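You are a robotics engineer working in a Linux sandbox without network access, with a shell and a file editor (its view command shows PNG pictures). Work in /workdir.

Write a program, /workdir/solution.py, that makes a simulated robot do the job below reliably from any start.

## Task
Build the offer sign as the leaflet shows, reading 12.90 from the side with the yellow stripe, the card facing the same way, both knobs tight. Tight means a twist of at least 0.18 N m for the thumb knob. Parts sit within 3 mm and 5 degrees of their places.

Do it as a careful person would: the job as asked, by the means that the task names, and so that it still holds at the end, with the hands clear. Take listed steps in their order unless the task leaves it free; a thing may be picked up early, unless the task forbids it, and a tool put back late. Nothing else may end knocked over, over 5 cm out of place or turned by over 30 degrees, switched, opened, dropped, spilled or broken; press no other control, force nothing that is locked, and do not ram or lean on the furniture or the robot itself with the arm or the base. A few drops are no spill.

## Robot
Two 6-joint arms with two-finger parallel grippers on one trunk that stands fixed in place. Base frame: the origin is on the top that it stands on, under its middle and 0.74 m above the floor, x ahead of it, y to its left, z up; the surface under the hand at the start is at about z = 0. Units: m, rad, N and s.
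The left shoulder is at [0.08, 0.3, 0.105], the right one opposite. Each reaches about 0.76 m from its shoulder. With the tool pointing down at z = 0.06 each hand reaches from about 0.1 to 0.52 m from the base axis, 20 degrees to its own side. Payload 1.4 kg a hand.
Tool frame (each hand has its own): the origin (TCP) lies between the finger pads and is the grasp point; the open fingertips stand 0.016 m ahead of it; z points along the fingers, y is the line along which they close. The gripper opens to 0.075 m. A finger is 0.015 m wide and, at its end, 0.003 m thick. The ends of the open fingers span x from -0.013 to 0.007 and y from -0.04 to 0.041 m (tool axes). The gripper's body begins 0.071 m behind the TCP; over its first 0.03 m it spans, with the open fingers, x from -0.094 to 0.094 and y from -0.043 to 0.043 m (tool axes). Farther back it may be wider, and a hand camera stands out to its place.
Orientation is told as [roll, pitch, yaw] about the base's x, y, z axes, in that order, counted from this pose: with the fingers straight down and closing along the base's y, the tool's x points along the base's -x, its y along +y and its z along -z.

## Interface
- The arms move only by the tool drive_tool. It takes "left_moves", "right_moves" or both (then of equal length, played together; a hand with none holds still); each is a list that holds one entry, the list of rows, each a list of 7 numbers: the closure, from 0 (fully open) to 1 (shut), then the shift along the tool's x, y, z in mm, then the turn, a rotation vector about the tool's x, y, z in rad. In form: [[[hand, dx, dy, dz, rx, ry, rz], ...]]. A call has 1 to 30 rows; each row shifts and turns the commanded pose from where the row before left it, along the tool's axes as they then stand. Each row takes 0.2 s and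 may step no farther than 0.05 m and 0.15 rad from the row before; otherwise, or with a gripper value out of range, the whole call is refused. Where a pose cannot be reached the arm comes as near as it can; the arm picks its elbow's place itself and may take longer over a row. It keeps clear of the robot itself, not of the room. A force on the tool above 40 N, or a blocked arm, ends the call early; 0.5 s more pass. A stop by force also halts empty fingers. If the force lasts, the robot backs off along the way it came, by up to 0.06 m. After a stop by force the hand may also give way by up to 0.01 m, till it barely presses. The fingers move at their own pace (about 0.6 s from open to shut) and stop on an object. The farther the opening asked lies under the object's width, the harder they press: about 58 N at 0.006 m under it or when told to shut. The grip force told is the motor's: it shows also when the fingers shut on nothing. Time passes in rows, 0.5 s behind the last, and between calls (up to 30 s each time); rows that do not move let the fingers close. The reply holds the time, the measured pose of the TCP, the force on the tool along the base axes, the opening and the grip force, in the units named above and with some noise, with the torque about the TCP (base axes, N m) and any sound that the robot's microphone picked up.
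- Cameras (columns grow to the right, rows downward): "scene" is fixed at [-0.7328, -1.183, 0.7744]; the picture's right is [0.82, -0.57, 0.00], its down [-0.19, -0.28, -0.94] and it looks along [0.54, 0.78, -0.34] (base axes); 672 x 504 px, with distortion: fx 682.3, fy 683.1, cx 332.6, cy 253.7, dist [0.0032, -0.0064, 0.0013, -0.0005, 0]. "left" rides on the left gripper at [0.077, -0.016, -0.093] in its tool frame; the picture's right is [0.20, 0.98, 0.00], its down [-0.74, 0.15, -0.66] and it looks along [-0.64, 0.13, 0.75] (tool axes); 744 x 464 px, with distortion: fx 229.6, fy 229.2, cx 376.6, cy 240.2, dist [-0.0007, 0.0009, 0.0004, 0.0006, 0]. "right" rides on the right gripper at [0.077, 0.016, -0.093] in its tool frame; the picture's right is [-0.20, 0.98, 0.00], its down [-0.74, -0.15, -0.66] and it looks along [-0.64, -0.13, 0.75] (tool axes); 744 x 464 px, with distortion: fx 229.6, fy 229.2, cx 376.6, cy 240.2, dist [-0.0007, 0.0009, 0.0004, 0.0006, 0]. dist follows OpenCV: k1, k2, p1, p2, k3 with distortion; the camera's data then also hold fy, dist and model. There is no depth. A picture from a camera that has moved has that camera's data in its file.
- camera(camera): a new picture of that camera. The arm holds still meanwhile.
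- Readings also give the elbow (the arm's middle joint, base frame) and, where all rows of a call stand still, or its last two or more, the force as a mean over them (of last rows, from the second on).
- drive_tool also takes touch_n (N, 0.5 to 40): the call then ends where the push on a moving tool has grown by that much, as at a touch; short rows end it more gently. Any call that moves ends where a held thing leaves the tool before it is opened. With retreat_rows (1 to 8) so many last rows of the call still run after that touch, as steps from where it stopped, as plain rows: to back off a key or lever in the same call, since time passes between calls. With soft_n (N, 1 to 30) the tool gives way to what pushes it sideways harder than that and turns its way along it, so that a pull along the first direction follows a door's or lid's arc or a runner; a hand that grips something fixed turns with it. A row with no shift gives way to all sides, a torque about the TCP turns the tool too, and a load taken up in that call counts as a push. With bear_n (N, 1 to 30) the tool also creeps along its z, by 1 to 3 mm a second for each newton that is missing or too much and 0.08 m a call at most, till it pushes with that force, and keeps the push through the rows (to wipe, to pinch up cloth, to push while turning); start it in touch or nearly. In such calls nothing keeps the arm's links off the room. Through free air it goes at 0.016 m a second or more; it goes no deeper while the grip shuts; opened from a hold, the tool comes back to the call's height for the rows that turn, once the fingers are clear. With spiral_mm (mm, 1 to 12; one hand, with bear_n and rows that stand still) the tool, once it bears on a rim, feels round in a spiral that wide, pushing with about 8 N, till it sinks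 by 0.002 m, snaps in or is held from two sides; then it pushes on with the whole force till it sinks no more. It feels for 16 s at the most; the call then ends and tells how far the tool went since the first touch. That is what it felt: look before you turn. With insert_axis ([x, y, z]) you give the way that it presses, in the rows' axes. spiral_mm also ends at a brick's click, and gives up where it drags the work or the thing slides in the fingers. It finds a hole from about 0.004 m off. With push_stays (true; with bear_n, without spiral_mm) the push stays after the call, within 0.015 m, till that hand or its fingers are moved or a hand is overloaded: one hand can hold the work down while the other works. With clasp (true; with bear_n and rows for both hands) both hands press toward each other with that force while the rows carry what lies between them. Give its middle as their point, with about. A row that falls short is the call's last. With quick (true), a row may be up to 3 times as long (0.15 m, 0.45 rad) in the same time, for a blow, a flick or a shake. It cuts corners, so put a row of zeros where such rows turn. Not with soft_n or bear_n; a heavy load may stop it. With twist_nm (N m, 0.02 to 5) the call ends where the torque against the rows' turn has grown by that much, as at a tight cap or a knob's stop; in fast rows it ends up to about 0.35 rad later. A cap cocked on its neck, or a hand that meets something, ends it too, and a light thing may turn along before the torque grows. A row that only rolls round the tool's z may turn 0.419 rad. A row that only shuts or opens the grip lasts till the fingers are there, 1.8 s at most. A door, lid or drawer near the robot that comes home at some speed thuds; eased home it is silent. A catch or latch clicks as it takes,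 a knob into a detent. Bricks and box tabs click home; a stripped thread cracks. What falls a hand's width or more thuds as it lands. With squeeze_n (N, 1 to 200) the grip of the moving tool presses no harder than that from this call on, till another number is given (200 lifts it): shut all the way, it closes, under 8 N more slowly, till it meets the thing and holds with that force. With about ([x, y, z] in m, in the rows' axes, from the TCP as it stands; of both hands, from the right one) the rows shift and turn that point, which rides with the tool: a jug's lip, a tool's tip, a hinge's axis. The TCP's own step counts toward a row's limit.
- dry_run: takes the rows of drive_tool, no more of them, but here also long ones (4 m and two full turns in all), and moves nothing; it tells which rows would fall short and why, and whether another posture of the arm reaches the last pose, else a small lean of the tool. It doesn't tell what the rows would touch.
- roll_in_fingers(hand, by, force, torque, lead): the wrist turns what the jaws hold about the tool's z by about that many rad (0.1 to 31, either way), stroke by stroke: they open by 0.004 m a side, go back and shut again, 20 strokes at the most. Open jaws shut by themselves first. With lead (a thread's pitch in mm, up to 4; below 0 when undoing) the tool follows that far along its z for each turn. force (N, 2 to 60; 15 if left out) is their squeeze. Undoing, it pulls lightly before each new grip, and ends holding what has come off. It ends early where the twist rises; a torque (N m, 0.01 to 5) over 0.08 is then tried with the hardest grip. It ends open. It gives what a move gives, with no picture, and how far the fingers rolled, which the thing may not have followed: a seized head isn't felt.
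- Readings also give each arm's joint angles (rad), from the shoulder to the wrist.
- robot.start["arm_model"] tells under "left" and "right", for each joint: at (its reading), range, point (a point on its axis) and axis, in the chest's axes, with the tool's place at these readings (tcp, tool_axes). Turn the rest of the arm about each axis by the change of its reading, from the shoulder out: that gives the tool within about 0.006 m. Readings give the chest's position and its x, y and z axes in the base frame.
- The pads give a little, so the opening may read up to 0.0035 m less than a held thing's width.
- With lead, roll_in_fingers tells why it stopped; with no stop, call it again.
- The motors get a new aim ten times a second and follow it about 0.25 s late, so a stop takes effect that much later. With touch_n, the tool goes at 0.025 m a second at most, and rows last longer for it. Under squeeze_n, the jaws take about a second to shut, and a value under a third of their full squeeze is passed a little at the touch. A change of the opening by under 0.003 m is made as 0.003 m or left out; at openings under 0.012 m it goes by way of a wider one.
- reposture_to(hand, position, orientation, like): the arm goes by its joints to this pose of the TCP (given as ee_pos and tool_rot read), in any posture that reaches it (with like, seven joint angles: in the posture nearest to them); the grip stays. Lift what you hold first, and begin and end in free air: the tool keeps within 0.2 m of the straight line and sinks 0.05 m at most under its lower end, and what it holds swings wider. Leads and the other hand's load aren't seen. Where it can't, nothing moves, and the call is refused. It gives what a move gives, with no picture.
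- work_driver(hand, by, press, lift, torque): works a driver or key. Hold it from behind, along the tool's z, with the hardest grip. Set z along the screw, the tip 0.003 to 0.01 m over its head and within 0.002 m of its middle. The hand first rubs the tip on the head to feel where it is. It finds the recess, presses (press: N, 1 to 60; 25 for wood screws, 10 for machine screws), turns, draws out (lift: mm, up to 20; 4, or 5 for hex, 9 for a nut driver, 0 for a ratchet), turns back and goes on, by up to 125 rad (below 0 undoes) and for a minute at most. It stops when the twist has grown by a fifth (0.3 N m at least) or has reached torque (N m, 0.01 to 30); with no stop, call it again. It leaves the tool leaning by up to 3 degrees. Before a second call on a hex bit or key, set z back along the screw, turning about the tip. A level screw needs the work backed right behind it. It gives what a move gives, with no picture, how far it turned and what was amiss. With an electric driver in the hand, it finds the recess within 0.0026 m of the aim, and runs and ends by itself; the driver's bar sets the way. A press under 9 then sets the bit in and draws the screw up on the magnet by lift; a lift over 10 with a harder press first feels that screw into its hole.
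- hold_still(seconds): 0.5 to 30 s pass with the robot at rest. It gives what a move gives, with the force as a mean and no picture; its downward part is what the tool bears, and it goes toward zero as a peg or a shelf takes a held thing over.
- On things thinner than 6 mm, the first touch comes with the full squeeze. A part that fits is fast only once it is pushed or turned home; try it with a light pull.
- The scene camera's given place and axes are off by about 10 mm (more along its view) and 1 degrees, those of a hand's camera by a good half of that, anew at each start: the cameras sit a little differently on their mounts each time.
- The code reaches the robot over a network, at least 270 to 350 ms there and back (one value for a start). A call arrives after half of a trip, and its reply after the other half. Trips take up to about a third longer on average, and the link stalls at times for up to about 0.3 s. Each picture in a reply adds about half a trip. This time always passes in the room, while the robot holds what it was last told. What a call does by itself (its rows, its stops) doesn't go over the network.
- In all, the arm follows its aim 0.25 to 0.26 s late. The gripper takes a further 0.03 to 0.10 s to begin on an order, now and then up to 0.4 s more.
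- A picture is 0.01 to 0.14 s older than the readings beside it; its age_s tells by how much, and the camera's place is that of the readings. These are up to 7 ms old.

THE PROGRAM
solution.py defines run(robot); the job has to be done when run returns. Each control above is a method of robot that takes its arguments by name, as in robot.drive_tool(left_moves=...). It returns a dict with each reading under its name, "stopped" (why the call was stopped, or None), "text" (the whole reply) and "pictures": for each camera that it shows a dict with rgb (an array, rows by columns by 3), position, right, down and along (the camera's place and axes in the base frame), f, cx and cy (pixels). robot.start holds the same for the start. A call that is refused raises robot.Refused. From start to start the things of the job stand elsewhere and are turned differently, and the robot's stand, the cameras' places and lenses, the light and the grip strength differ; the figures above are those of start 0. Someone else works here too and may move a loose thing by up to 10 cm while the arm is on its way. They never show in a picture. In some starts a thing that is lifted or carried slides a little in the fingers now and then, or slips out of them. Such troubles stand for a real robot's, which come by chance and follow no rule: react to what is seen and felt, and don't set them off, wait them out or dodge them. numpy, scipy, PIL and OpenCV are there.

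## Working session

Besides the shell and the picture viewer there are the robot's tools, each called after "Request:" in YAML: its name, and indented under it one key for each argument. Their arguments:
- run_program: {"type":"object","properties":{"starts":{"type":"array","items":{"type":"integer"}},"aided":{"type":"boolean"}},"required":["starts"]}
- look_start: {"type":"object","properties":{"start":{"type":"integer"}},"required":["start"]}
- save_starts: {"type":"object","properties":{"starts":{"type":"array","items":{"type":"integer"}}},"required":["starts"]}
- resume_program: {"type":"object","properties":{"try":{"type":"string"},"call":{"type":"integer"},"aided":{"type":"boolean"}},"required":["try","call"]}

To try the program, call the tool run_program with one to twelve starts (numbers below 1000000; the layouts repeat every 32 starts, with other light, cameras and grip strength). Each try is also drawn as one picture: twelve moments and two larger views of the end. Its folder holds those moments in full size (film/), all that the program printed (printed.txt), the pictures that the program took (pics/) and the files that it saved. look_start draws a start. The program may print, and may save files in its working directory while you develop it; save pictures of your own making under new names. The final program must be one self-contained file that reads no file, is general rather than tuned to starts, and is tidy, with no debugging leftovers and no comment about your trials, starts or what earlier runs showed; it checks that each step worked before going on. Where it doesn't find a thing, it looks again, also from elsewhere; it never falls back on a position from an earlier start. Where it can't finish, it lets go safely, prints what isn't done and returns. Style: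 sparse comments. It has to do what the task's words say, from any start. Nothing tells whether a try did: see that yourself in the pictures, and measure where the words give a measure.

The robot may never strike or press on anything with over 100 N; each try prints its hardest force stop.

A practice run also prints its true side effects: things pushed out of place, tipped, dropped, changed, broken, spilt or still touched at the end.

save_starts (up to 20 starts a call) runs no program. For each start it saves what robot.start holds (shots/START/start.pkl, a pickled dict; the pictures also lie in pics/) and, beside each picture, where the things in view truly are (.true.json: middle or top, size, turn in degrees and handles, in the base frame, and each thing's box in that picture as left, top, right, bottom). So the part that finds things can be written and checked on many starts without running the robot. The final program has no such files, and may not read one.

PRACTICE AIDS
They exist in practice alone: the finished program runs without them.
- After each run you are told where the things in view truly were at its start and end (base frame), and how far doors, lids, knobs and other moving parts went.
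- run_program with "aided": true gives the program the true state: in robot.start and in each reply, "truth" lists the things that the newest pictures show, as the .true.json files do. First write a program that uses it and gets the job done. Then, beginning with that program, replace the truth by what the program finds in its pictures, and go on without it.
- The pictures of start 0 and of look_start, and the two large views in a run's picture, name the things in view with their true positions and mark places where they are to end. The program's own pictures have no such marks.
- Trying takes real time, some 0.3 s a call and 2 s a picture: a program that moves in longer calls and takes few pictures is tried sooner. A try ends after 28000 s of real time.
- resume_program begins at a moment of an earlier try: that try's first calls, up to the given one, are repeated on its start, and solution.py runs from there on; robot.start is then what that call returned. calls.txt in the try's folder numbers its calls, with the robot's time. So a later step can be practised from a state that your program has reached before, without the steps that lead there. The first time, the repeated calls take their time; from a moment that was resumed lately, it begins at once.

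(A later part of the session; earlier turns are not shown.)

View /workdir/view/a.png

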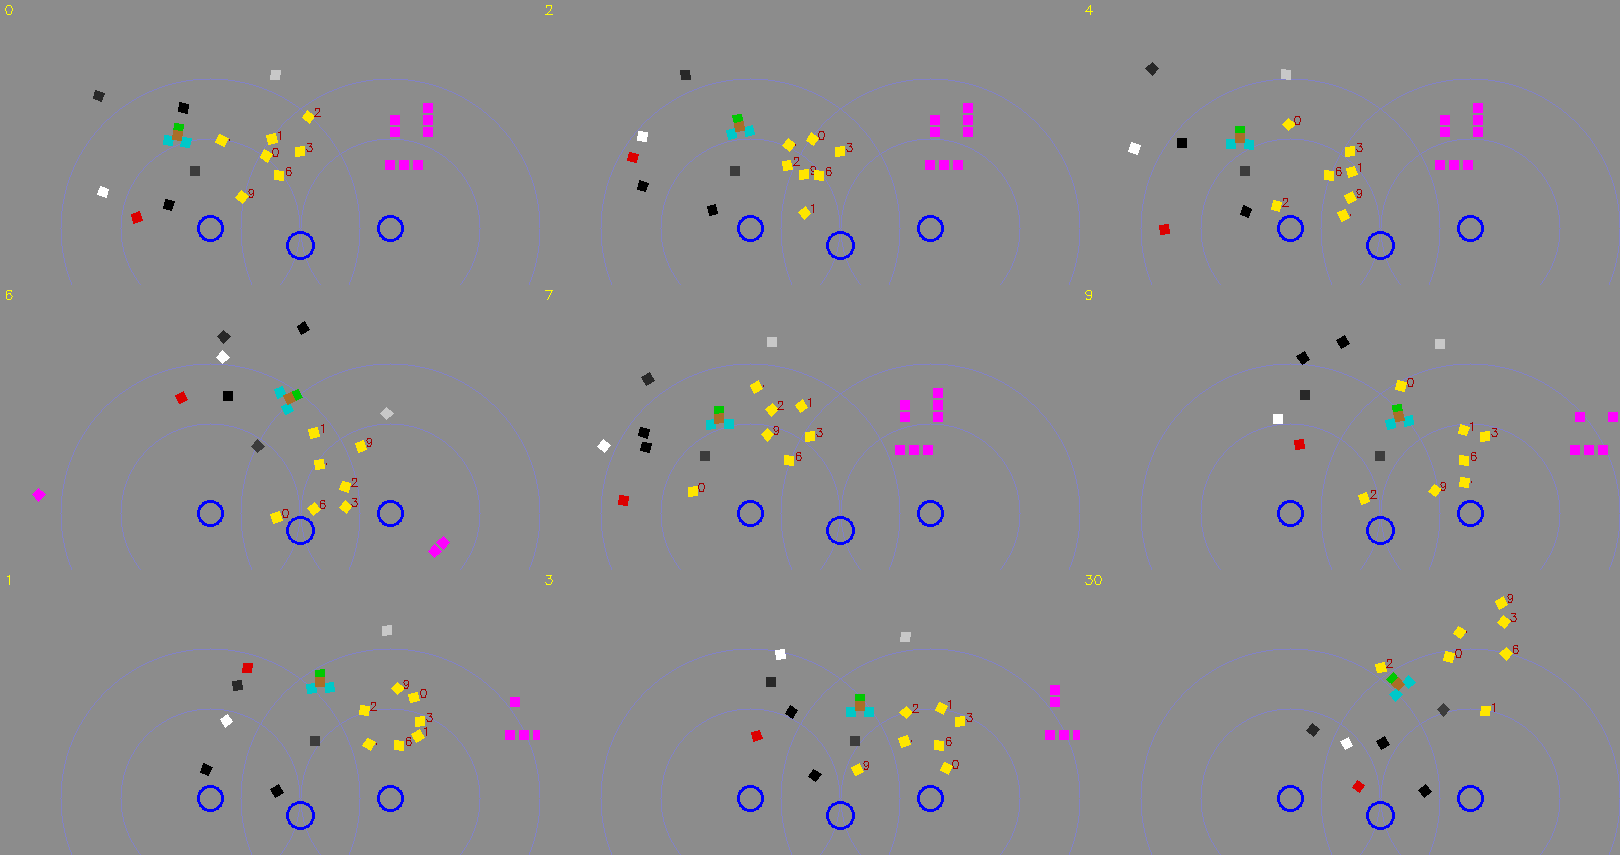

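```bash
cd /workdir/dev && cat ../tools/truth.py | head -30; cat > v8.py <<'E'
import sys;sys.path.insert(0,'/workdir/tools')
from truth import *
import json,numpy as np
L=json.load(open('/workdir/data/layouts.json'))
need=['sign base','post holder','offer card','tile rail','card rail','top rail','figure one tile','figure two tile','figure nine tile','figure zero tile','decimal point tile','figure three tile','figure six tile']
for s in range(32):
    th=L.get(str(s)) or things(s);names=[t['name'] for t in th]
    miss=[n for n in need if n not in names]+['knob']*(2-names.count('thumb knob'))
    b=[t for t in th if t['name']=='sign base']
    out=[]
    for t in th:
        if t['name'] in need or t['name']=='thumb knob':
            c=np.array(t['centre'][:2]);d=min((c-[.06,y] for y in(.3,-.3)),key=np.linalg.norm);r=np.linalg.norm(d)
            if r>.5: out.append('%s %.2f/%d'%(t['name'].replace('figure ','').replace(' tile',''),r,abs((np.degrees(np.arctan2(d[1],d[0]))-t['yaw']+90)%180-90)))
    print(s,b and (b[0]['centre'][:2],b[0]['yaw']),out,'MISSING',miss)
E
python v8.py
```

```text
import json,glob,pickle,numpy as np
def things(s):
    out={}
    for c in ['scene','left','right']:
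        for t in json.load(open(f'/workdir/shots/{s}/pics/000_{c}.true.json'))['things']:
            out[(t['name'],tuple(t['centre']))]=t
    return list(out.values())
0 ([0.25, 0.35], -90.0) ['top rail 0.58/31'] MISSING []
1 ([0.25, -0.05], -90.0) [] MISSING []
2 ([0.25, 0.35], -90.0) ['top rail 0.55/68'] MISSING []
3 ([0.25, -0.05], -90.0) [] MISSING []
4 ([0.25, 0.45], -90.0) ['card rail 0.58/10', 'top rail 0.70/85'] MISSING []
5 ([0.25, 0.1], -90.0) [] MISSING []
6 ([0.283, 0.141], -135.0) ['card rail 0.52/49', 'top rail 0.59/49', 'thumb knob 0.68/85'] MISSING []
7 ([0.25, 0.45], -90.0) ['card rail 0.54/13', 'top rail 0.56/86'] MISSING []
8 ([0.2, -0.05], -90.0) [] MISSING []
9 ([0.25, 0.0], -90.0) ['thumb knob 0.60/42', 'thumb knob 0.52/50'] MISSING []
10 ([0.25, -0.15], -90.0) ['tile rail 0.52/85', 'thumb knob 0.51/84'] MISSING ['figure three tile']
11 [] ['top rail 0.54/62', 'thumb knob 0.58/31'] MISSING ['sign base', 'post holder', 'figure three tile', 'figure six tile']
12 [] [] MISSING ['sign base', 'knob']
13 [] [] MISSING ['sign base', 'figure nine tile']
14 [] [] MISSING ['sign base', 'post holder']
15 ([0.25, 0.15], -90.0) [] MISSING ['figure six tile']
16 ([0.25, -0.15], -90.0) ['top rail 0.52/34'] MISSING ['post holder', 'figure three tile']
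17 [] ['thumb knob 0.52/66'] MISSING ['sign base', 'figure three tile']
18 ([0.25, 0.15], -90.0) [] MISSING ['post holder', 'figure six tile']
19 [] [] MISSING ['sign base']
20 [] ['thumb knob 0.51/77'] MISSING ['sign base', 'post holder']
21 ([0.25, 0.15], -90.0) ['top rail 0.52/17'] MISSING ['figure six tile']
22 ([0.25, 0.15], -90.0) [] MISSING ['post holder', 'figure six tile', 'knob']
23 [] [] MISSING ['sign base', 'knob']
24 ([0.25, 0.15], -90.0) ['top rail 0.51/4'] MISSING ['figure six tile']
25 [] ['top rail 0.52/66', 'thumb knob 0.53/36'] MISSING ['sign base', 'figure six tile']
26 [] [] MISSING ['sign base', 'figure three tile']
27 ([0.2, -0.2], -90.0) [] MISSING ['figure three tile', 'figure six tile']
28 [] ['top rail 0.55/21'] MISSING ['sign base', 'figure two tile']
29 [] [] MISSING ['sign base', 'post holder']
30 ([0.354, -0.212], -45.0) ['two 0.53/64', 'decimal point 0.55/51', 'nine 0.66/53', 'three 0.60/30'] MISSING []
31 [] ['nine 0.50/70'] MISSING ['sign base']
```

```bash
cd /workdir && df -h . | tail -1; du -sh runs; cat > src/l_read.py <<'E'
# ---------------------------------------------------------------- reading the tiles

def oval(x, z, half_width, half_height):
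    return rot(2, np.arange(17) * np.pi / 8)[:, :2, 0] * (half_width, half_height) + (x, z)


# The pen strokes of the figures, in mm from the middle of a tile's face.
STROKES = {"1": [[(-6, 8), (0.5, 12), (0.5, -11)], [(-7, -11), (8, -11)]],
           "2": [[(-6.5, 6.5), (-5, 10), (0, 11.5), (4.5, 10), (6.2, 6), (4.5, 2), (-4, -5.5), (-6.8, -11), (7.5, -11)]],
           "3": [[(-6.5, 7), (-4.5, 10.5), (0, 11.5), (4.5, 10), (6, 6), (4, 2), (-1.5, 0.5), (4, -1), (6.7, -5.5),
                  (5, -10), (0, -11.7), (-5, -10.2), (-7, -6.5)]],
           "9": [oval(-0.3, 4.3, 6.3, 7), [(6.5, 4), (6.5, -3), (4.5, -9.5), (0, -11.7), (-4, -10.5), (-6, -7.5)]],
           "0": [oval(0, 0, 6.5, 11.6)], ".": [oval(0, -11, 1, 1)], " ": []}
STROKES["6"] = [-np.array(stroke) for stroke in STROKES["9"]]


@cache
def figure(mark):
    """The ink on a face, a pixel to the mm."""
    ink = np.zeros((43 * 8, 33 * 8), np.uint8)
    lines = [np.int32((np.array(stroke) * [1, -1] + [16.5, 21.5]) * 8) for stroke in STROKES[mark]]
    cv2.polylines(ink, lines, False, 255, 32)
    return cv2.resize(ink, (33, 43), interpolation=cv2.INTER_AREA).astype(np.float32) / 255


def misfits(picture, T, shape, boxes):
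    """How badly each mark fits the face of a tile at T that looks along -y; None if it does not show well."""
    reach = min(int(shape.size[0] / MM / 2) - 3, 13)
    face = apply(T, grid(range(18, -19, -1), [-7], range(-reach, reach + 1))[:, ::-1] * MM)
    ray = apply(inv(T), pos(picture.pose())) + 0.007 * EY
    u = picture.pixels(apply(inv(picture.pose()), face)).reshape(37, -1, 2)
    (a, b), (c, d) = across, down = u[18, 1] - u[18, 0], u[19, 0] - u[18, 0]
    area = abs(a * d - b * c)
    if ray[1] > -0.15 * norm(ray) or area < 0.06 or in_sight(picture, face[::7], boxes).mean() < 0.93:
        return None
    r, g, _ = cv2.split(picture.sample(u))
    ink = (r - g) / np.median(r)
    ink -= ink.mean()
    blur = 0.9 * np.array([norm(down), norm(across)]) / area
    costs = {}
    for mark in STROKES:
        model = cv2.GaussianBlur(figure(mark), (0, 0), blur[0], sigmaY=blur[1])[:, 13 - reach:20 + reach]
        models = np.lib.stride_tricks.sliding_window_view(model, ink.shape).reshape(-1, ink.size)
        models = models - models.mean(1, keepdims=True)
        depth = np.clip(models @ ink.ravel() / (norm(models) ** 2 + 1e-6), 0.25, 0.8)
        costs[mark] = ((ink.ravel() - depth[:, None] * models) ** 2).mean(1).min()
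    return costs, area, ink
E
cat > dev/v9.py <<'E'
from off import *
class Fk:
    def __init__(s,j): s.truth={k:t for k,t in enumerate(j.truth)}
ims=[]
for s in (0,1,6):
    job=restore(f'/workdir/runs/012_start{s}/survey.pkl');G=job.base.T@inv(tpose([t for t in job.truth if t['name']=='sign base'][0]))
    for t in job.truth:
        if tname(t['name'])!='tile': continue
        m=MARK[t['name'].split()[1]];T=G@tpose(t);x=min(job.tiles,key=lambda x:norm(pos(x.T)-pos(T)));row=[]
        for side in (0,1):
            P=x.T@frame(R=rot(2,side*np.pi));front=P[:3,0]@T[:3,0]>0
            rs=[r for r in (misfits(p,P,x.shape,job.boxes([x])) for p in job.pictures[12:]) if r]
            rs=sorted(rs,key=lambda r:-r[1])
            for costs,area,ink in rs[:3]:
                o=sorted(costs,key=costs.get);want=m if front else ' '
                row.append('%s%s a%.2f %.1f/%.1f%s'%('F' if front else 'B',repr(o[0]),area,costs[o[0]]*1e3,costs[o[1]]*1e3,'' if o[0]==want else ' XXX'))
                if front: ims.append(cv2.resize(np.clip(ink*400+80,0,255).astype(np.uint8),(81,111)))
        print(s,m,int(x.shape.size[0]*1000),' | '.join(row))
sheet(ims,14)
E
cd dev && python v9.py
```

```text
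/dev/vda        252G  3.0G   79G   4% /
1.3G	runs
0 3 36 B' ' a0.09 0.3/0.7 | F'3' a0.36 1.3/4.5 | F'3' a0.14 0.7/1.3 | F'3' a0.10 0.9/1.2
0 6 36 F'6' a0.15 0.8/1.3 | B' ' a0.58 1.1/2.1 | B' ' a0.11 0.3/0.4
0 1 31 B' ' a0.25 0.5/1.3 | B' ' a0.06 0.3/0.6 | F'1' a0.43 1.7/6.4 | F'2' a0.09 0.6/0.8 XXX | F'1' a0.09 0.6/1.4
0 2 36 B' ' a0.37 0.1/0.8 | B' ' a0.33 0.2/1.0 | B' ' a0.25 0.2/0.9
0 . 17 B' ' a0.49 0.3/2.5 | B' ' a0.39 0.3/2.1 | B' ' a0.25 0.5/2.3 | F'.' a0.21 0.5/1.1
0 9 36 F'9' a0.48 3.5/7.2 | F'9' a0.45 2.6/6.8 | F'9' a0.44 2.4/6.4
0 0 36 B' ' a0.51 0.3/1.2 | B' ' a0.40 0.3/1.2 | B' ' a0.30 0.4/1.2 | F'0' a0.38 1.9/4.2 | F'0' a0.14 2.8/2.9
1 1 31 F'1' a0.38 2.1/5.0 | F'1' a0.26 1.3/1.8 | F'3' a0.10 0.9/1.1 XXX | B' ' a0.08 0.6/0.9
1 2 36 F'2' a0.51 1.6/2.5 | F'2' a0.17 0.9/0.9 | B' ' a0.22 0.7/1.5 | B' ' a0.13 0.7/1.2 | B' ' a0.13 1.0/1.5
1 . 17 F'.' a1.22 0.3/3.1 | F'.' a0.55 0.1/3.3 | F'.' a0.31 0.3/1.0
1 9 36 F'9' a0.24 1.5/3.4 | F'9' a0.20 0.9/1.5 | F'9' a0.14 1.5/2.1
1 0 36 B' ' a0.60 0.9/2.1 | B' ' a0.28 0.9/1.9 | B' ' a0.23 0.6/1.5
1 3 36 F'9' a0.07 0.7/0.8 XXX | F'3' a0.06 0.6/0.8
1 6 36 B' ' a0.19 1.2/1.8 | B' ' a0.17 1.3/2.1 | F'9' a0.07 0.5/0.5 XXX
6 3 36 B' ' a0.08 0.6/0.8
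6 6 17 B' ' a0.27 0.4/1.6 | B' ' a0.13 0.5/1.1 | B' ' a0.11 0.6/0.9
6 1 31 F'1' a0.81 2.4/10.8 | F'1' a0.27 1.9/4.7 | F'1' a0.25 2.7/5.8
6 2 36 F'2' a0.15 2.2/3.0 | F'2' a0.07 1.3/1.3
6 . 17 B' ' a0.76 0.4/2.8 | B' ' a0.67 0.3/2.6 | B' ' a0.59 0.7/3.0
6 9 36 F'9' a0.68 2.3/8.3 | F'9' a0.39 1.9/5.4 | F'9' a0.38 2.7/7.4
6 0 36 F'0' a0.62 2.7/5.2 | F'0' a0.12 1.2/1.3
```

View /workdir/view/a.png

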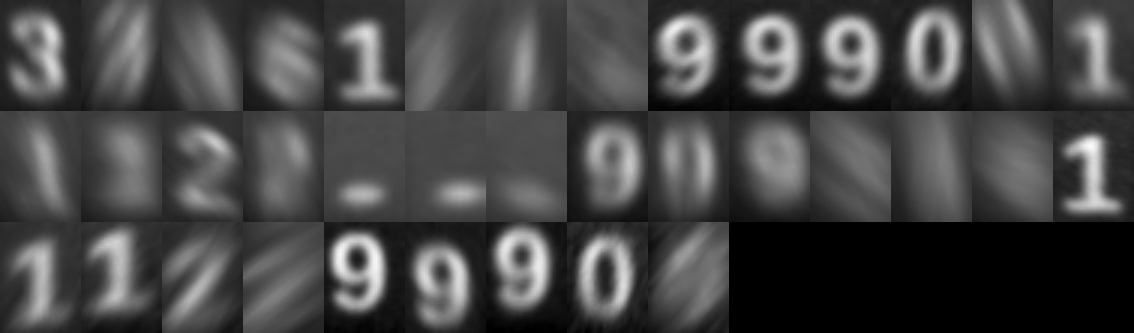

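```bash
cd /workdir/dev && grep -n "card" ../runs/019_start1/log.txt | sed 's/, / /g' | head -20; cat > v6.py <<'E'
from off import *
job=restore('/workdir/runs/019_start1/card.pkl')
ims=[]
seat=job.base.T@place(CARD)
for k,p in enumerate(job.pictures): print(k,p.arm.name,p.gap,r1(pos(inv(job.base.T)@p.tool())))
ks=[k for k,p in enumerate(job.pictures) if p.arm.name=='right' and p.gap<0.006]
last=job.pictures[ks[-1]];H=inv(last.tool())@seat
for k in (ks[0],ks[-1]):
    p=job.pictures[k];ims.append(draw(p,[(CARD,p.tool()@H)],1))
p=job.pictures[0];ims.append(draw(p,[(CARD,job.holder.T@frame(IN_HOLDER[CARD][0]))],1))
p=job.pictures[-1];ims.append(draw(p,[(CARD,seat)],1))
sheet(ims,2)
E
python v6.py
```

```text
1:PLAN card right 0.25 w 0.004 final True tilt -45 [0.0 0.0 4.0]
2: 476 near 0.7353 card bel [15.2 221.5 42.9] tilt [-4.5 -6.4] yaw 3.1 err [0.2 1.5 -0.1] 0.1 t0
3: 478 at 0.7805 card bel [15.2 221.5 42.9] tilt [-4.4 -6.4] yaw 3.1 err [0.2 1.5 -0.1] 0.1 t0
5: 484 lifted 0.6607 card bel [15.3 224.6 67.2] tilt [-12.8 0.5] yaw 2.9 err [0.3 1.6 0.2] -0.1 t0
7: 488 both [0.7 0. ] card bel [0.7 4.7 161.3] tilt [40.1 -14.1] yaw -0.2 err [-0.3 -0.3 -0.7] -0.2 t2
8: 496 both [0.6889 0.    ] card bel [0.5 -0.4 153.3] tilt [5.2 9.5] yaw 0.0 err [0.5 -0.4 0.3] 0.0 t1
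9: 504 both [0.7473 0.    ] card bel [-0.2 -0.0 153.4] tilt [3.8 5.0] yaw -0.0 err [-0.2 -0.0 -0.6] -0.0 t0
10: 505 down 0.000 0.0036 card bel [-0.5 -1.2 142.5] tilt [11.3 -10.2] yaw -0.0 err [-0.5 -0.2 -0.5] -0.0 t1
11: 506  wiggled 0.0003 card bel [-0.3 -0.4 139.2] tilt [2.9 7.7] yaw -0.1 err [-0.3 -0.4 -0.8] -0.1 t1
12: 508 both [0.6 0. ] card bel [-0.1 -0.2 139.9] tilt [5.5 10.4] yaw -0.3 err [-0.1 -0.2 -0.1] -0.3 t1
13: 511 released 0.9143 card bel [0.2 -1.1 137.3] tilt [14.4 -1.2] yaw 0.2 err [0.2 -1.1 1.3] 0.2 t0
14: 512 watched 0.8701 card bel [0.6 -1.1 136.5] tilt [2.9 -1.1] yaw 0.0 err [0.6 -1.1 0.5] 0.0 t0
0 right 0.0161 [26.7, 225.8, 44.6]
1 right 0.0032 [27.9, 224.4, 66.9]
2 left 0.0374 [-78.6, -84.6, 153.9]
3 right 0.0032 [14.2, 4.1, 160.7]
4 left 0.0374 [-78.6, -84.5, 153.9]
5 right 0.0032 [13.3, -0.0, 153.3]
6 left 0.0374 [-78.6, -84.6, 153.9]
7 right 0.0032 [12.7, -0.1, 153.1]
8 left 0.0374 [-78.5, -84.5, 153.9]
9 right 0.0032 [12.8, -0.6, 139.1]
10 right 0.0171 [33.6, 2.2, 181.7]
11 left 0.0374 [-78.5, -84.5, 153.9]
```

View /workdir/view/a.png

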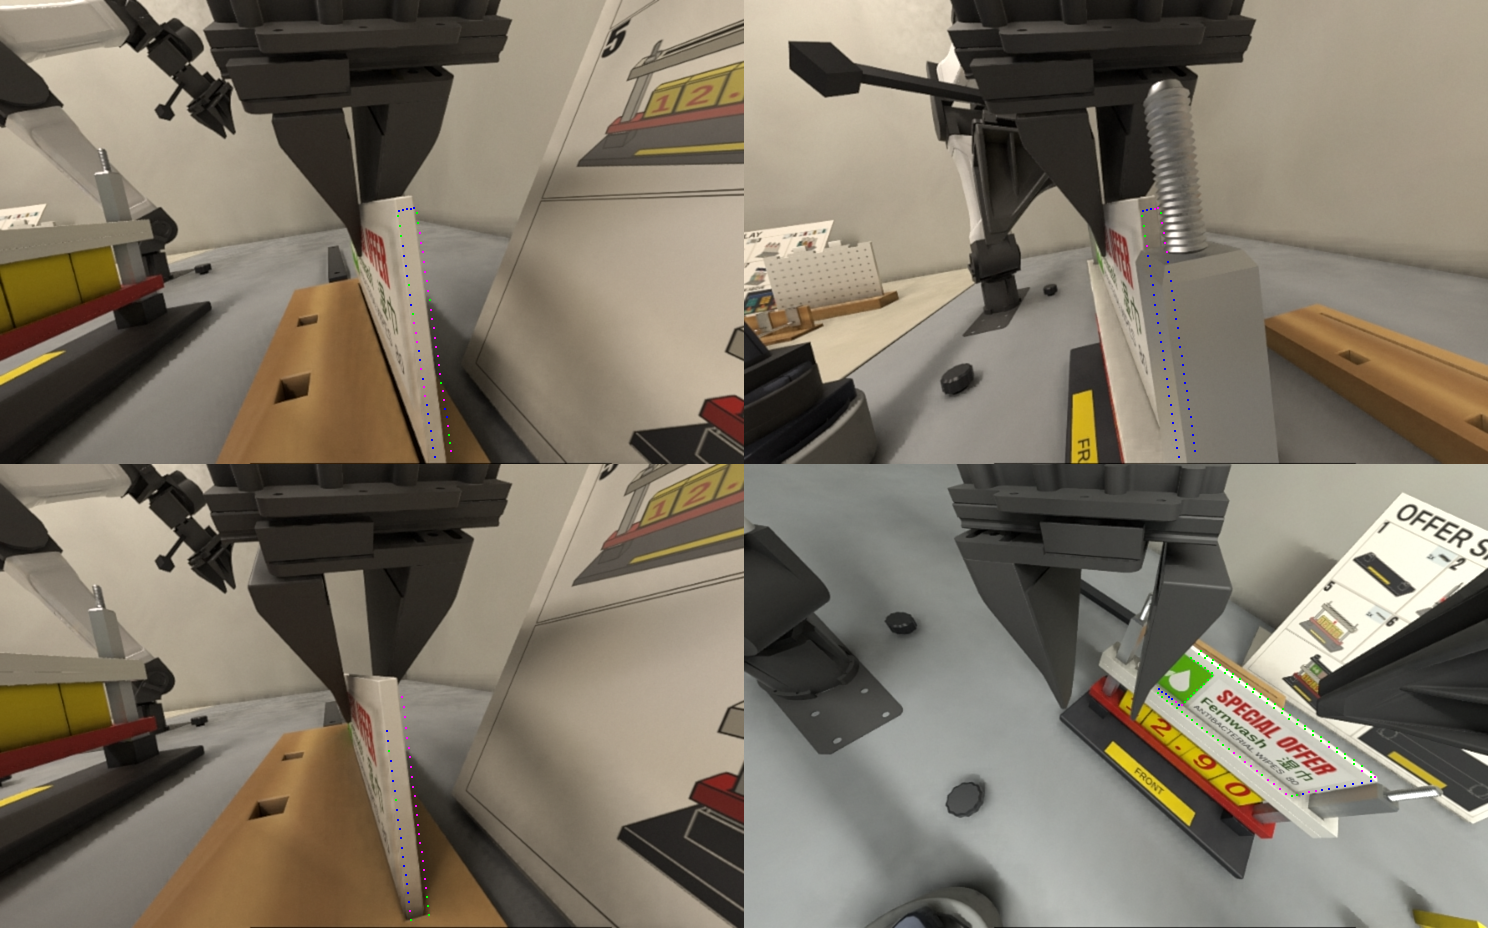

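```bash
cd /workdir && cp -r src /tmp/src_bak1 && python - <<'E'
p='src/j_survey.py';s=open(p).read()
s=s.replace('''        self.knobs = [self.add("knob", KNOB) for _ in range(2)]
''','''        self.knobs = [self.add("knob", KNOB) for _ in range(2)]
        self.stowed = [*self.posts, self.card]
''')
a=s.index("    def assign(self")
s=s[:a]+'''    def assign(self, things, shapes, pictures, centre, radius, turns=UPRIGHT):
        """Give the things that are not placed yet the best of the hits for these shapes."""
        missing, hits = [thing for thing in things if thing.T is None], []

        def vacant(shape, T):
            spine = grid(np.linspace(-0.4, 0.4, 9), [0], [0]) * shape.size
            return gaps_to_boxes(apply(T, spine), 0, self.boxes()).min() > 0.003

        for shape in shapes if missing else ():
            missing[0].shape = shape
            for T, score in self.hunt(shape, pictures, self.on_bench, centre, radius, turns, len(missing) + 4):
                if score > 0.45 and vacant(shape, T):
                    hits.append((score * self.support(missing[0], T, pictures), T, shape))
        for score, T, shape in sorted(hits, key=lambda hit: -hit[0]):
            note("hit %s %s" % (things[0].name, np.round(pos(T), 3)), score, None)
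            if score > 0.45 and missing and vacant(shape, T):
                missing[0].shape = shape
                self.settle_on(missing.pop(0), T, pictures)

    def place_leaflet(self, pictures):
        spots = grid(np.arange(-0.3, 0.5, 0.03), np.arange(0.2, 0.4, 0.03), [-0.018])
        poses = self.base.T @ frame(spots) @ LEAFLET.resting(LEAFLET_LEAN)
        T, score = self.polish(LEAFLET, poses, pictures, [self.open_view(picture) for picture in pictures])
        note("leaflet", score, None)
        if score > 0.25:
            self.settle_on(self.leaflet, T, pictures, [0.01, 0.01, 0.002, 0.01, 0.01, 0.05])

    def fill_holder(self, pictures):
        """Place what still stands in the holder; the card tells which way round that is."""
        views = [self.open_view(picture) for picture in pictures]
        ways = [self.holder.T @ frame(R=rot(2, turn)) for turn in (0, np.pi)]
        hits = [self.polish(CARD, way @ frame(IN_HOLDER[CARD][0], rot(2, np.array([0, np.pi]))), pictures, views)
                for way in ways]
        scores = [score * self.support(self.card, T, pictures) for T, score in hits]
        best = np.argmax(scores)
        note("card", scores, None)
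        self.holder.T = ways[best]
        turn = 0 if hits[best][0][:3, 0] @ ways[best][:3, 0] > 0 else np.pi
        self.settle_on(self.card, ways[best] @ frame(IN_HOLDER[CARD][0], rot(2, turn)), pictures, STANDING)
        for post, place in zip(self.posts, IN_HOLDER[POST]):
            if post in self.stowed:
                self.settle_on(post, self.holder.T @ frame(place), pictures, STANDING)

    def find_all(self, pictures):
        centre = pos(self.base.T @ BENCH[0])
        if self.leaflet.T is None:
            self.place_leaflet(pictures)
        self.assign([self.holder], [HOLDER], pictures, centre, 0.65)
        if self.holder.T is not None and self.card.T is None:
            self.fill_holder(pictures)
        for rail in self.rails:
            self.assign([rail], [rail.shape], pictures, centre, 0.65)
        self.assign(self.tiles, [TILES[mark] for mark in ".19"], pictures, centre, 0.65)
        self.assign(self.knobs, [KNOB], pictures, centre, 0.65)

    def survey(self):
        self.first_looks()
        self.place_base()
        self.pictures = []
        for arm in self.arms:
            self.calibrate(arm)
        self.pin(self.base)
        for _ in range(3):
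            self.cover(pos(self.base.T @ BENCH[0]), 0.7, 2)
            self.find_all(self.pictures)
            if len(self.known()) == len(self.things):
                break
        self.unseen = []

    def find_again(self, thing):
        """Look for a thing that is no longer where it was, nearby first."""
        centre = pos(thing.pose())
        for arm in self.arms:
            self.park(arm)
        stowed = self.stowed if thing is self.holder else []
        for lost in [thing, *stowed]:
            lost.T = lost.arm = None
        self.unseen = [block((-0.8, 0.8), (-0.3, 0.5), (-0.1, 0.155 if stowed else 0.035))]
        self.pictures = []
        try:
            for radius in (0.17, 0.17, 0.35, 0.8):
                self.cover(centre, radius, 3 if radius < 0.2 else 2)
                self.assign([thing], [thing.shape], self.pictures, centre, radius, rests_of(thing.shape))
                if thing.T is not None:
                    return self.fill_holder(self.pictures) if stowed else None
        finally:
            self.unseen = []
        raise Failure(f"the {thing.name} is nowhere to be seen")
'''
open(p,'w').write(s)
p='src/h_plan.py';s=open(p).read()
s=s.replace("        self.surveyed = False\n","        self.unseen = UNSEEN\n")
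s=s.replace('''        room = SURROUNDINGS if self.surveyed else SURROUNDINGS + UNSEEN
        return self.boxes(skip) + [(self.base.T @ T, half) for T, half in room]''','''        return self.boxes(skip) + [(self.base.T @ T, half) for T, half in SURROUNDINGS + self.unseen]''')
open(p,'w').write(s)
p='src/e_belief.py';s=open(p).read()
s=s.replace('''    def wander(self''','''    def pin(self, thing):
        """Take a thing's pose as exact, so that all else is counted from it."""
        self.correct(np.eye(len(self.cov))[thing.slots], 1e10 * np.eye(6), np.zeros(6))

    def wander(self''')
open(p,'w').write(s)
p='src/a_geom.py';s=open(p).read()
s=s.replace('''class Trouble(Exception):
    """A step did not work out; the job looks again and tries anew."""
''','''class Failure(Exception):
    """The job can't be finished."""


class Trouble(Failure):
    """A step did not work out; the job looks again and tries anew."""
''')
open(p,'w').write(s)
p='src/c_shapes.py';s=open(p).read()
s=s.replace('''def open_fingers(side):''','''def rests_of(shape):
    """The turns in which a shape can lie on the table, but for its yaw."""
    if shape is HOLDER:
        return UPRIGHT
    if shape is POST:
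        return rot(1, np.array([QUARTER]))
    if shape is CARD:
        return rot(0, np.array([QUARTER, -QUARTER]))
    if shape in TILES.values():
        return np.array([np.eye(3), rot(0, -QUARTER), rot(1, QUARTER)])
    return rot(0, np.array([0, QUARTER, np.pi]))


def open_fingers(side):''')
s=s.replace("QUARTER = np.pi / 2\n","QUARTER = np.pi / 2\nUPRIGHT = np.eye(3)[None]\n",1)
open(p,'w').write(s)
p='src/g_sight.py';s=open(p).read()
s=s.replace("UPRIGHT = np.eye(3)[None]\n\n\n","")
open(p,'w').write(s)

p='src/l_read.py';s=open(p).read()
a=s.index("@cache\ndef figure")
s=s[:a]+'''@cache
def figure(mark):
    """The ink on a face, a pixel to the mm."""
    ink = np.zeros((47 * 8, 33 * 8), np.uint8)
    lines = [np.int32((np.array(stroke) * [1, -1] + [16.5, 23.5]) * 8) for stroke in STROKES[mark]]
    cv2.polylines(ink, lines, False, 255, 32)
    return cv2.resize(ink, (33, 47), interpolation=cv2.INTER_AREA).astype(np.float32) / 255


def misfits(picture, T, reach, boxes):
    """How much worse than a blank each mark fits the front of a tile at T, over reach mm to either side."""
    face = apply(T, grid(range(18, -19, -1), [-7], range(-reach, reach + 1))[:, ::-1] * MM)
    ray = apply(inv(T), pos(picture.pose())) + 0.007 * EY
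    u = picture.pixels(apply(inv(picture.pose()), face)).reshape(37, -1, 2)
    steps = np.array([u[18, 1] - u[18, 0], u[19, 0] - u[18, 0]])
    area = abs(np.linalg.det(steps))
    if ray[1] > -0.2 * norm(ray) or area < 0.14 or in_sight(picture, face[::7], boxes).mean() < 0.93:
        return np.zeros(len(MARKS))
    r, g, _ = cv2.split(picture.sample(u))
    ink = (r - g) / np.median(r)
    ink = (ink - ink.mean()).ravel()
    blur = np.exp(-0.5 * (norm(grid(range(-8, 9), range(-8, 9))[:, ::-1] @ steps) / 0.85) ** 2).reshape(17, 17)
    costs = []
    for mark in MARKS:
        model = cv2.filter2D(figure(mark), -1, blur / blur.sum())[:, 13 - reach:20 + reach]
        models = np.lib.stride_tricks.sliding_window_view(model, u.shape[:2]).reshape(-1, ink.size)
        models = models - models.mean(1, keepdims=True)
        depth = np.clip(models @ ink / (norm(models) ** 2 + 1e-6), 0.25, 0.8)
        costs.append(((ink - depth[:, None] * models) ** 2).mean(1).min())
    return 10 * min(area, 0.6) * np.log((np.array(costs) + 2e-4) / ((ink ** 2).mean() + 2e-4))


class Reader(Surveyor):
    """Tells the tiles apart, and their fronts from their backs."""

    def facings(self, tile, upright=True):
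        """The poses that look the same as a tile's own but for the print."""
        turns = rot(2, np.arange(0, 4, 1 if tile.shape is TILES["."] else 2) * QUARTER)
        return tile.T @ frame(R=turns if upright else np.concatenate([turns, turns @ rot(1, np.pi)]))

    def doubts(self, tile, poses):
        reach, boxes = (5 if tile.shape is TILES["."] else 12), self.boxes([tile])
        return np.array([sum(misfits(picture, T, reach, boxes) for picture in self.pictures) for T in poses])

    def look_at_fronts(self, poses, used):
        """Take a picture of as many of these tiles' fronts as can be; False if none can be shown."""
        points, fronts = apply(poses, -0.007 * EY), -poses[:, :3, 1]

        def merit(shown, rays, q):
            area = (unit(rays) * fronts).sum(-1) * (0.23 / np.maximum(norm(rays), 0.15)) ** 2
            fresh = np.prod([ramp(norm(q - other), 0.1, 0.6) for other in used], 0)
            return fresh * (shown * ramp(area, 0.12, 0.6)).sum(1)

        (q, worth), arm = max(((self.viewpoint(arm, points + 0.003 * fronts, merit), arm) for arm in self.arms),
                              key=lambda option: option[0][1])
        if worth > 0.1:
            used.append(q)
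            self.park(self.other(arm))
            self.go(arm, q)
            self.look(arm)
        return worth > 0.1

    def read_tiles(self):
        """Give each tile its mark and turn it the right way round, with closer looks where needed."""
        tiles, used = [tile for tile in self.tiles if tile.T is not None], []
        while True:
            poses = [self.facings(tile) for tile in tiles]
            doubts = [self.doubts(tile, ways) + 4 * ((tile.shape is TILES["."]) != (np.array([*MARKS]) == "."))
                      for tile, ways in zip(tiles, poses)]
            costs = np.array([doubt.min(0) for doubt in doubts])
            pairs, sure, unread = list(zip(*linear_sum_assignment(costs))), {}, []
            for i, k in pairs:
                rival = costs + 1e3 * np.outer(np.arange(len(tiles)) == i, np.arange(len(MARKS)) == k)
                lead = rival[linear_sum_assignment(rival)].sum() - costs[linear_sum_assignment(costs)].sum()
                sure[MARKS[k]] = min(lead, np.diff(np.sort(doubts[i][:, k]))[0])
                if min(sure[MARKS[k]], -costs[i, k]) < 3:
                    unread += list(poses[i][doubts[i].min(1) < 2.5])
            done = all(min(sure[MARKS[k]], -costs[i, k]) >= 3 for i, k in pairs if MARKS[k] in PRICE)
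            note("read " + str({m: round(v, 1) for m, v in sure.items()}), len(unread), None)
            if done or not unread or len(used) >= 10 or not self.look_at_fronts(np.array(unread), used):
                break
        if min(sure.get(mark, 0) for mark in PRICE) < 1.5:
            raise Failure("the tiles can't all be read")
        for i, k in pairs:
            tiles[i].name, tiles[i].shape = "tile " + MARKS[k], TILES[MARKS[k]]
            self.settle_on(tiles[i], poses[i][doubts[i][:, k].argmin()], self.pictures)

    def read_again(self, tile):
        """Turn a tile that has been moved the right way round; False if its print can't be seen."""
        used, k = [], MARKS.index(tile.name[-1])
        while True:
            poses = self.facings(tile, upright=False)
            doubts = self.doubts(tile, poses)[:, k] - 1.5 * poses[:, 2, 2]
            sure = doubts.min() < -3 and np.diff(np.sort(doubts))[0] > 2
            if sure or len(used) >= 4 or not self.look_at_fronts(poses[doubts <= max(doubts.min(), 2.5)], used):
                tile.T = poses[doubts.argmin()]
                return sure
'''
s=s.replace(''', ".": [oval(0, -11, 1, 1)], " ": []}''',''', ".": [oval(0, -11, 1, 1)]}''')
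s=s.replace('''STROKES["6"] = [-np.array(stroke) for stroke in STROKES["9"]]
''','''STROKES["6"] = [-np.array(stroke) for stroke in STROKES["9"]]
MARKS, PRICE = "".join(STROKES), "12.90"
''')
open('src/j2_read.py','w').write(s)
import os;os.remove(p)
p='src/n_seats.py';s=open(p).read().replace('PRICE = "12.90"\n','');open(p,'w').write(s)
p='src/k_grasp.py';s=open(p).read().replace('class Grasper(Surveyor)','class Grasper(Reader)');open(p,'w').write(s)
p='tools/build.py';s=open(p).read().replace("src/[a-z]_*.py","src/[a-z]*.py");open(p,'w').write(s)
E
cd src && mv j_survey.py j1_survey.py && ls && cd .. && python - <<'E'
p='dev/common.py';s=open(p).read()
a=s.index("def compare(");b=s.index("JOB=[None]")
s=s[:a]+'''def same(x,t):
    n=tname(t['name'])
    return x.name==n or n=='tile' and len(x.name)==6 and x.name[:5]=='tile '
def compare(job,truth):
    tb=[t for t in truth if t['name']=='sign base'][0];G=tpose(tb)@inv(job.base.T);out=[]
    for t in truth:
        c=[x for x in job.things if same(x,t)]
        if not c: continue
        c=[x for x in c if x.T is not None]
        if not c: out.append((t['name'],None));continue
        x=min(c,key=lambda x:norm(pos(G@x.pose())-t['centre']));P=G@x.pose()
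        out.append((t['name'],(pos(P)-t['centre'])/MM,np.degrees(wrap(yaw_of(P)-np.radians(t['yaw']))),x))
    return out
def faults(job,truth):
    bad=[]
    for n,e,*r in compare(job,truth):
        if e is None or norm(e)>(4 if 'leaf' not in n else 45): bad.append((n,None if e is None else np.round(e).tolist()))
        elif tname(n)=='tile' and len(r[1].name)==6 and MARK[n.split()[1]] in PRICE and (r[1].name[-1]!=MARK[n.split()[1]] or abs(r[0])>12): bad.append((n,r[1].name,round(r[0])))
        elif tname(n)=='card' and abs(r[0])>12: bad.append((n,round(r[0])))
    return bad
'''+s[b:]
s=s.replace("if tname(t['name'])==thing.name]","if same(thing,t)]")
s=s.replace("    job=JOB[0];s='%4d","    job=JOB[0]\n    if job is None: return print(what,val)\n    s='%4d")
open(p,'w').write(s)
E
cat > dev/r_survey.py <<'E'
class Dev(Reader):
    dumped=False
    def find_all(self,pictures):
        if not self.dumped: self.dumped=True;dump(self,'cover.pkl')
        super().find_all(pictures)
def run(robot):
    robot=Rec(robot);t0=time.process_time();job=JOB[0]=Dev(robot)
    try: job.survey();job.read_tiles()
    except Exception: print(traceback.format_exc()[-600:])
    dump(job,'survey.pkl')
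    print('cpu',round(time.process_time()-t0),'calls',robot.n,'pics',len(job.pictures),'BAD',faults(job,list(robot.truth.values())))
E
cat > dev/v9.py <<'E'
from off import *
for s in (0,1,6):
    job=restore(f'/workdir/runs/012_start{s}/survey.pkl');job.__class__=Reader;job.pictures=job.pictures[12:];job.unseen=[]
    job.look_at_fronts=lambda p,u:False
    t=time.time()
    try: job.read_tiles()
    except Failure as f: print(f)
    print(time.time()-t,faults(job,job.truth))
E
cd dev; python v9.py
```

```text
a_geom.py
b_arm.py
c_shapes.py
d_picture.py
e_belief.py
f_track.py
g_sight.py
h_plan.py
i_drive.py
j1_survey.py
j2_read.py
k_grasp.py
m_handle.py
n_seats.py
read {'9': np.float64(20.1), '.': np.float64(4.2), '1': np.float64(6.1), '2': np.float64(2.0), '6': np.float64(2.0), '0': np.float64(4.3), '3': np.float64(6.8)} 3
1.1284663677215576 []
read {'.': np.float64(29.3), '9': np.float64(2.5), '6': np.float64(0.0), '3': np.float64(0.0), '2': np.float64(4.5), '0': np.float64(0.0), '1': np.float64(4.4)} 6
the tiles can't all be read
0.561830997467041 []
read {'.': np.float64(0.0), '3': np.float64(0.0), '2': np.float64(1.2), '1': np.float64(16.3), '9': np.float64(21.7), '0': np.float64(4.4), '6': np.float64(0.0)} 8
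the tiles can't all be read
0.770545482635498 [('figure six tile', [6.0, 6.0, 0.0])]
```

```bash
cd /workdir && sed -i 's/str({m: round(v, 1) for m, v in sure.items()})/" ".join("%s:%.1f" % x for x in sure.items())/' src/j2_read.py && python tools/build.py dev/common.py dev/r_survey.py
```

```text
(no output)
```

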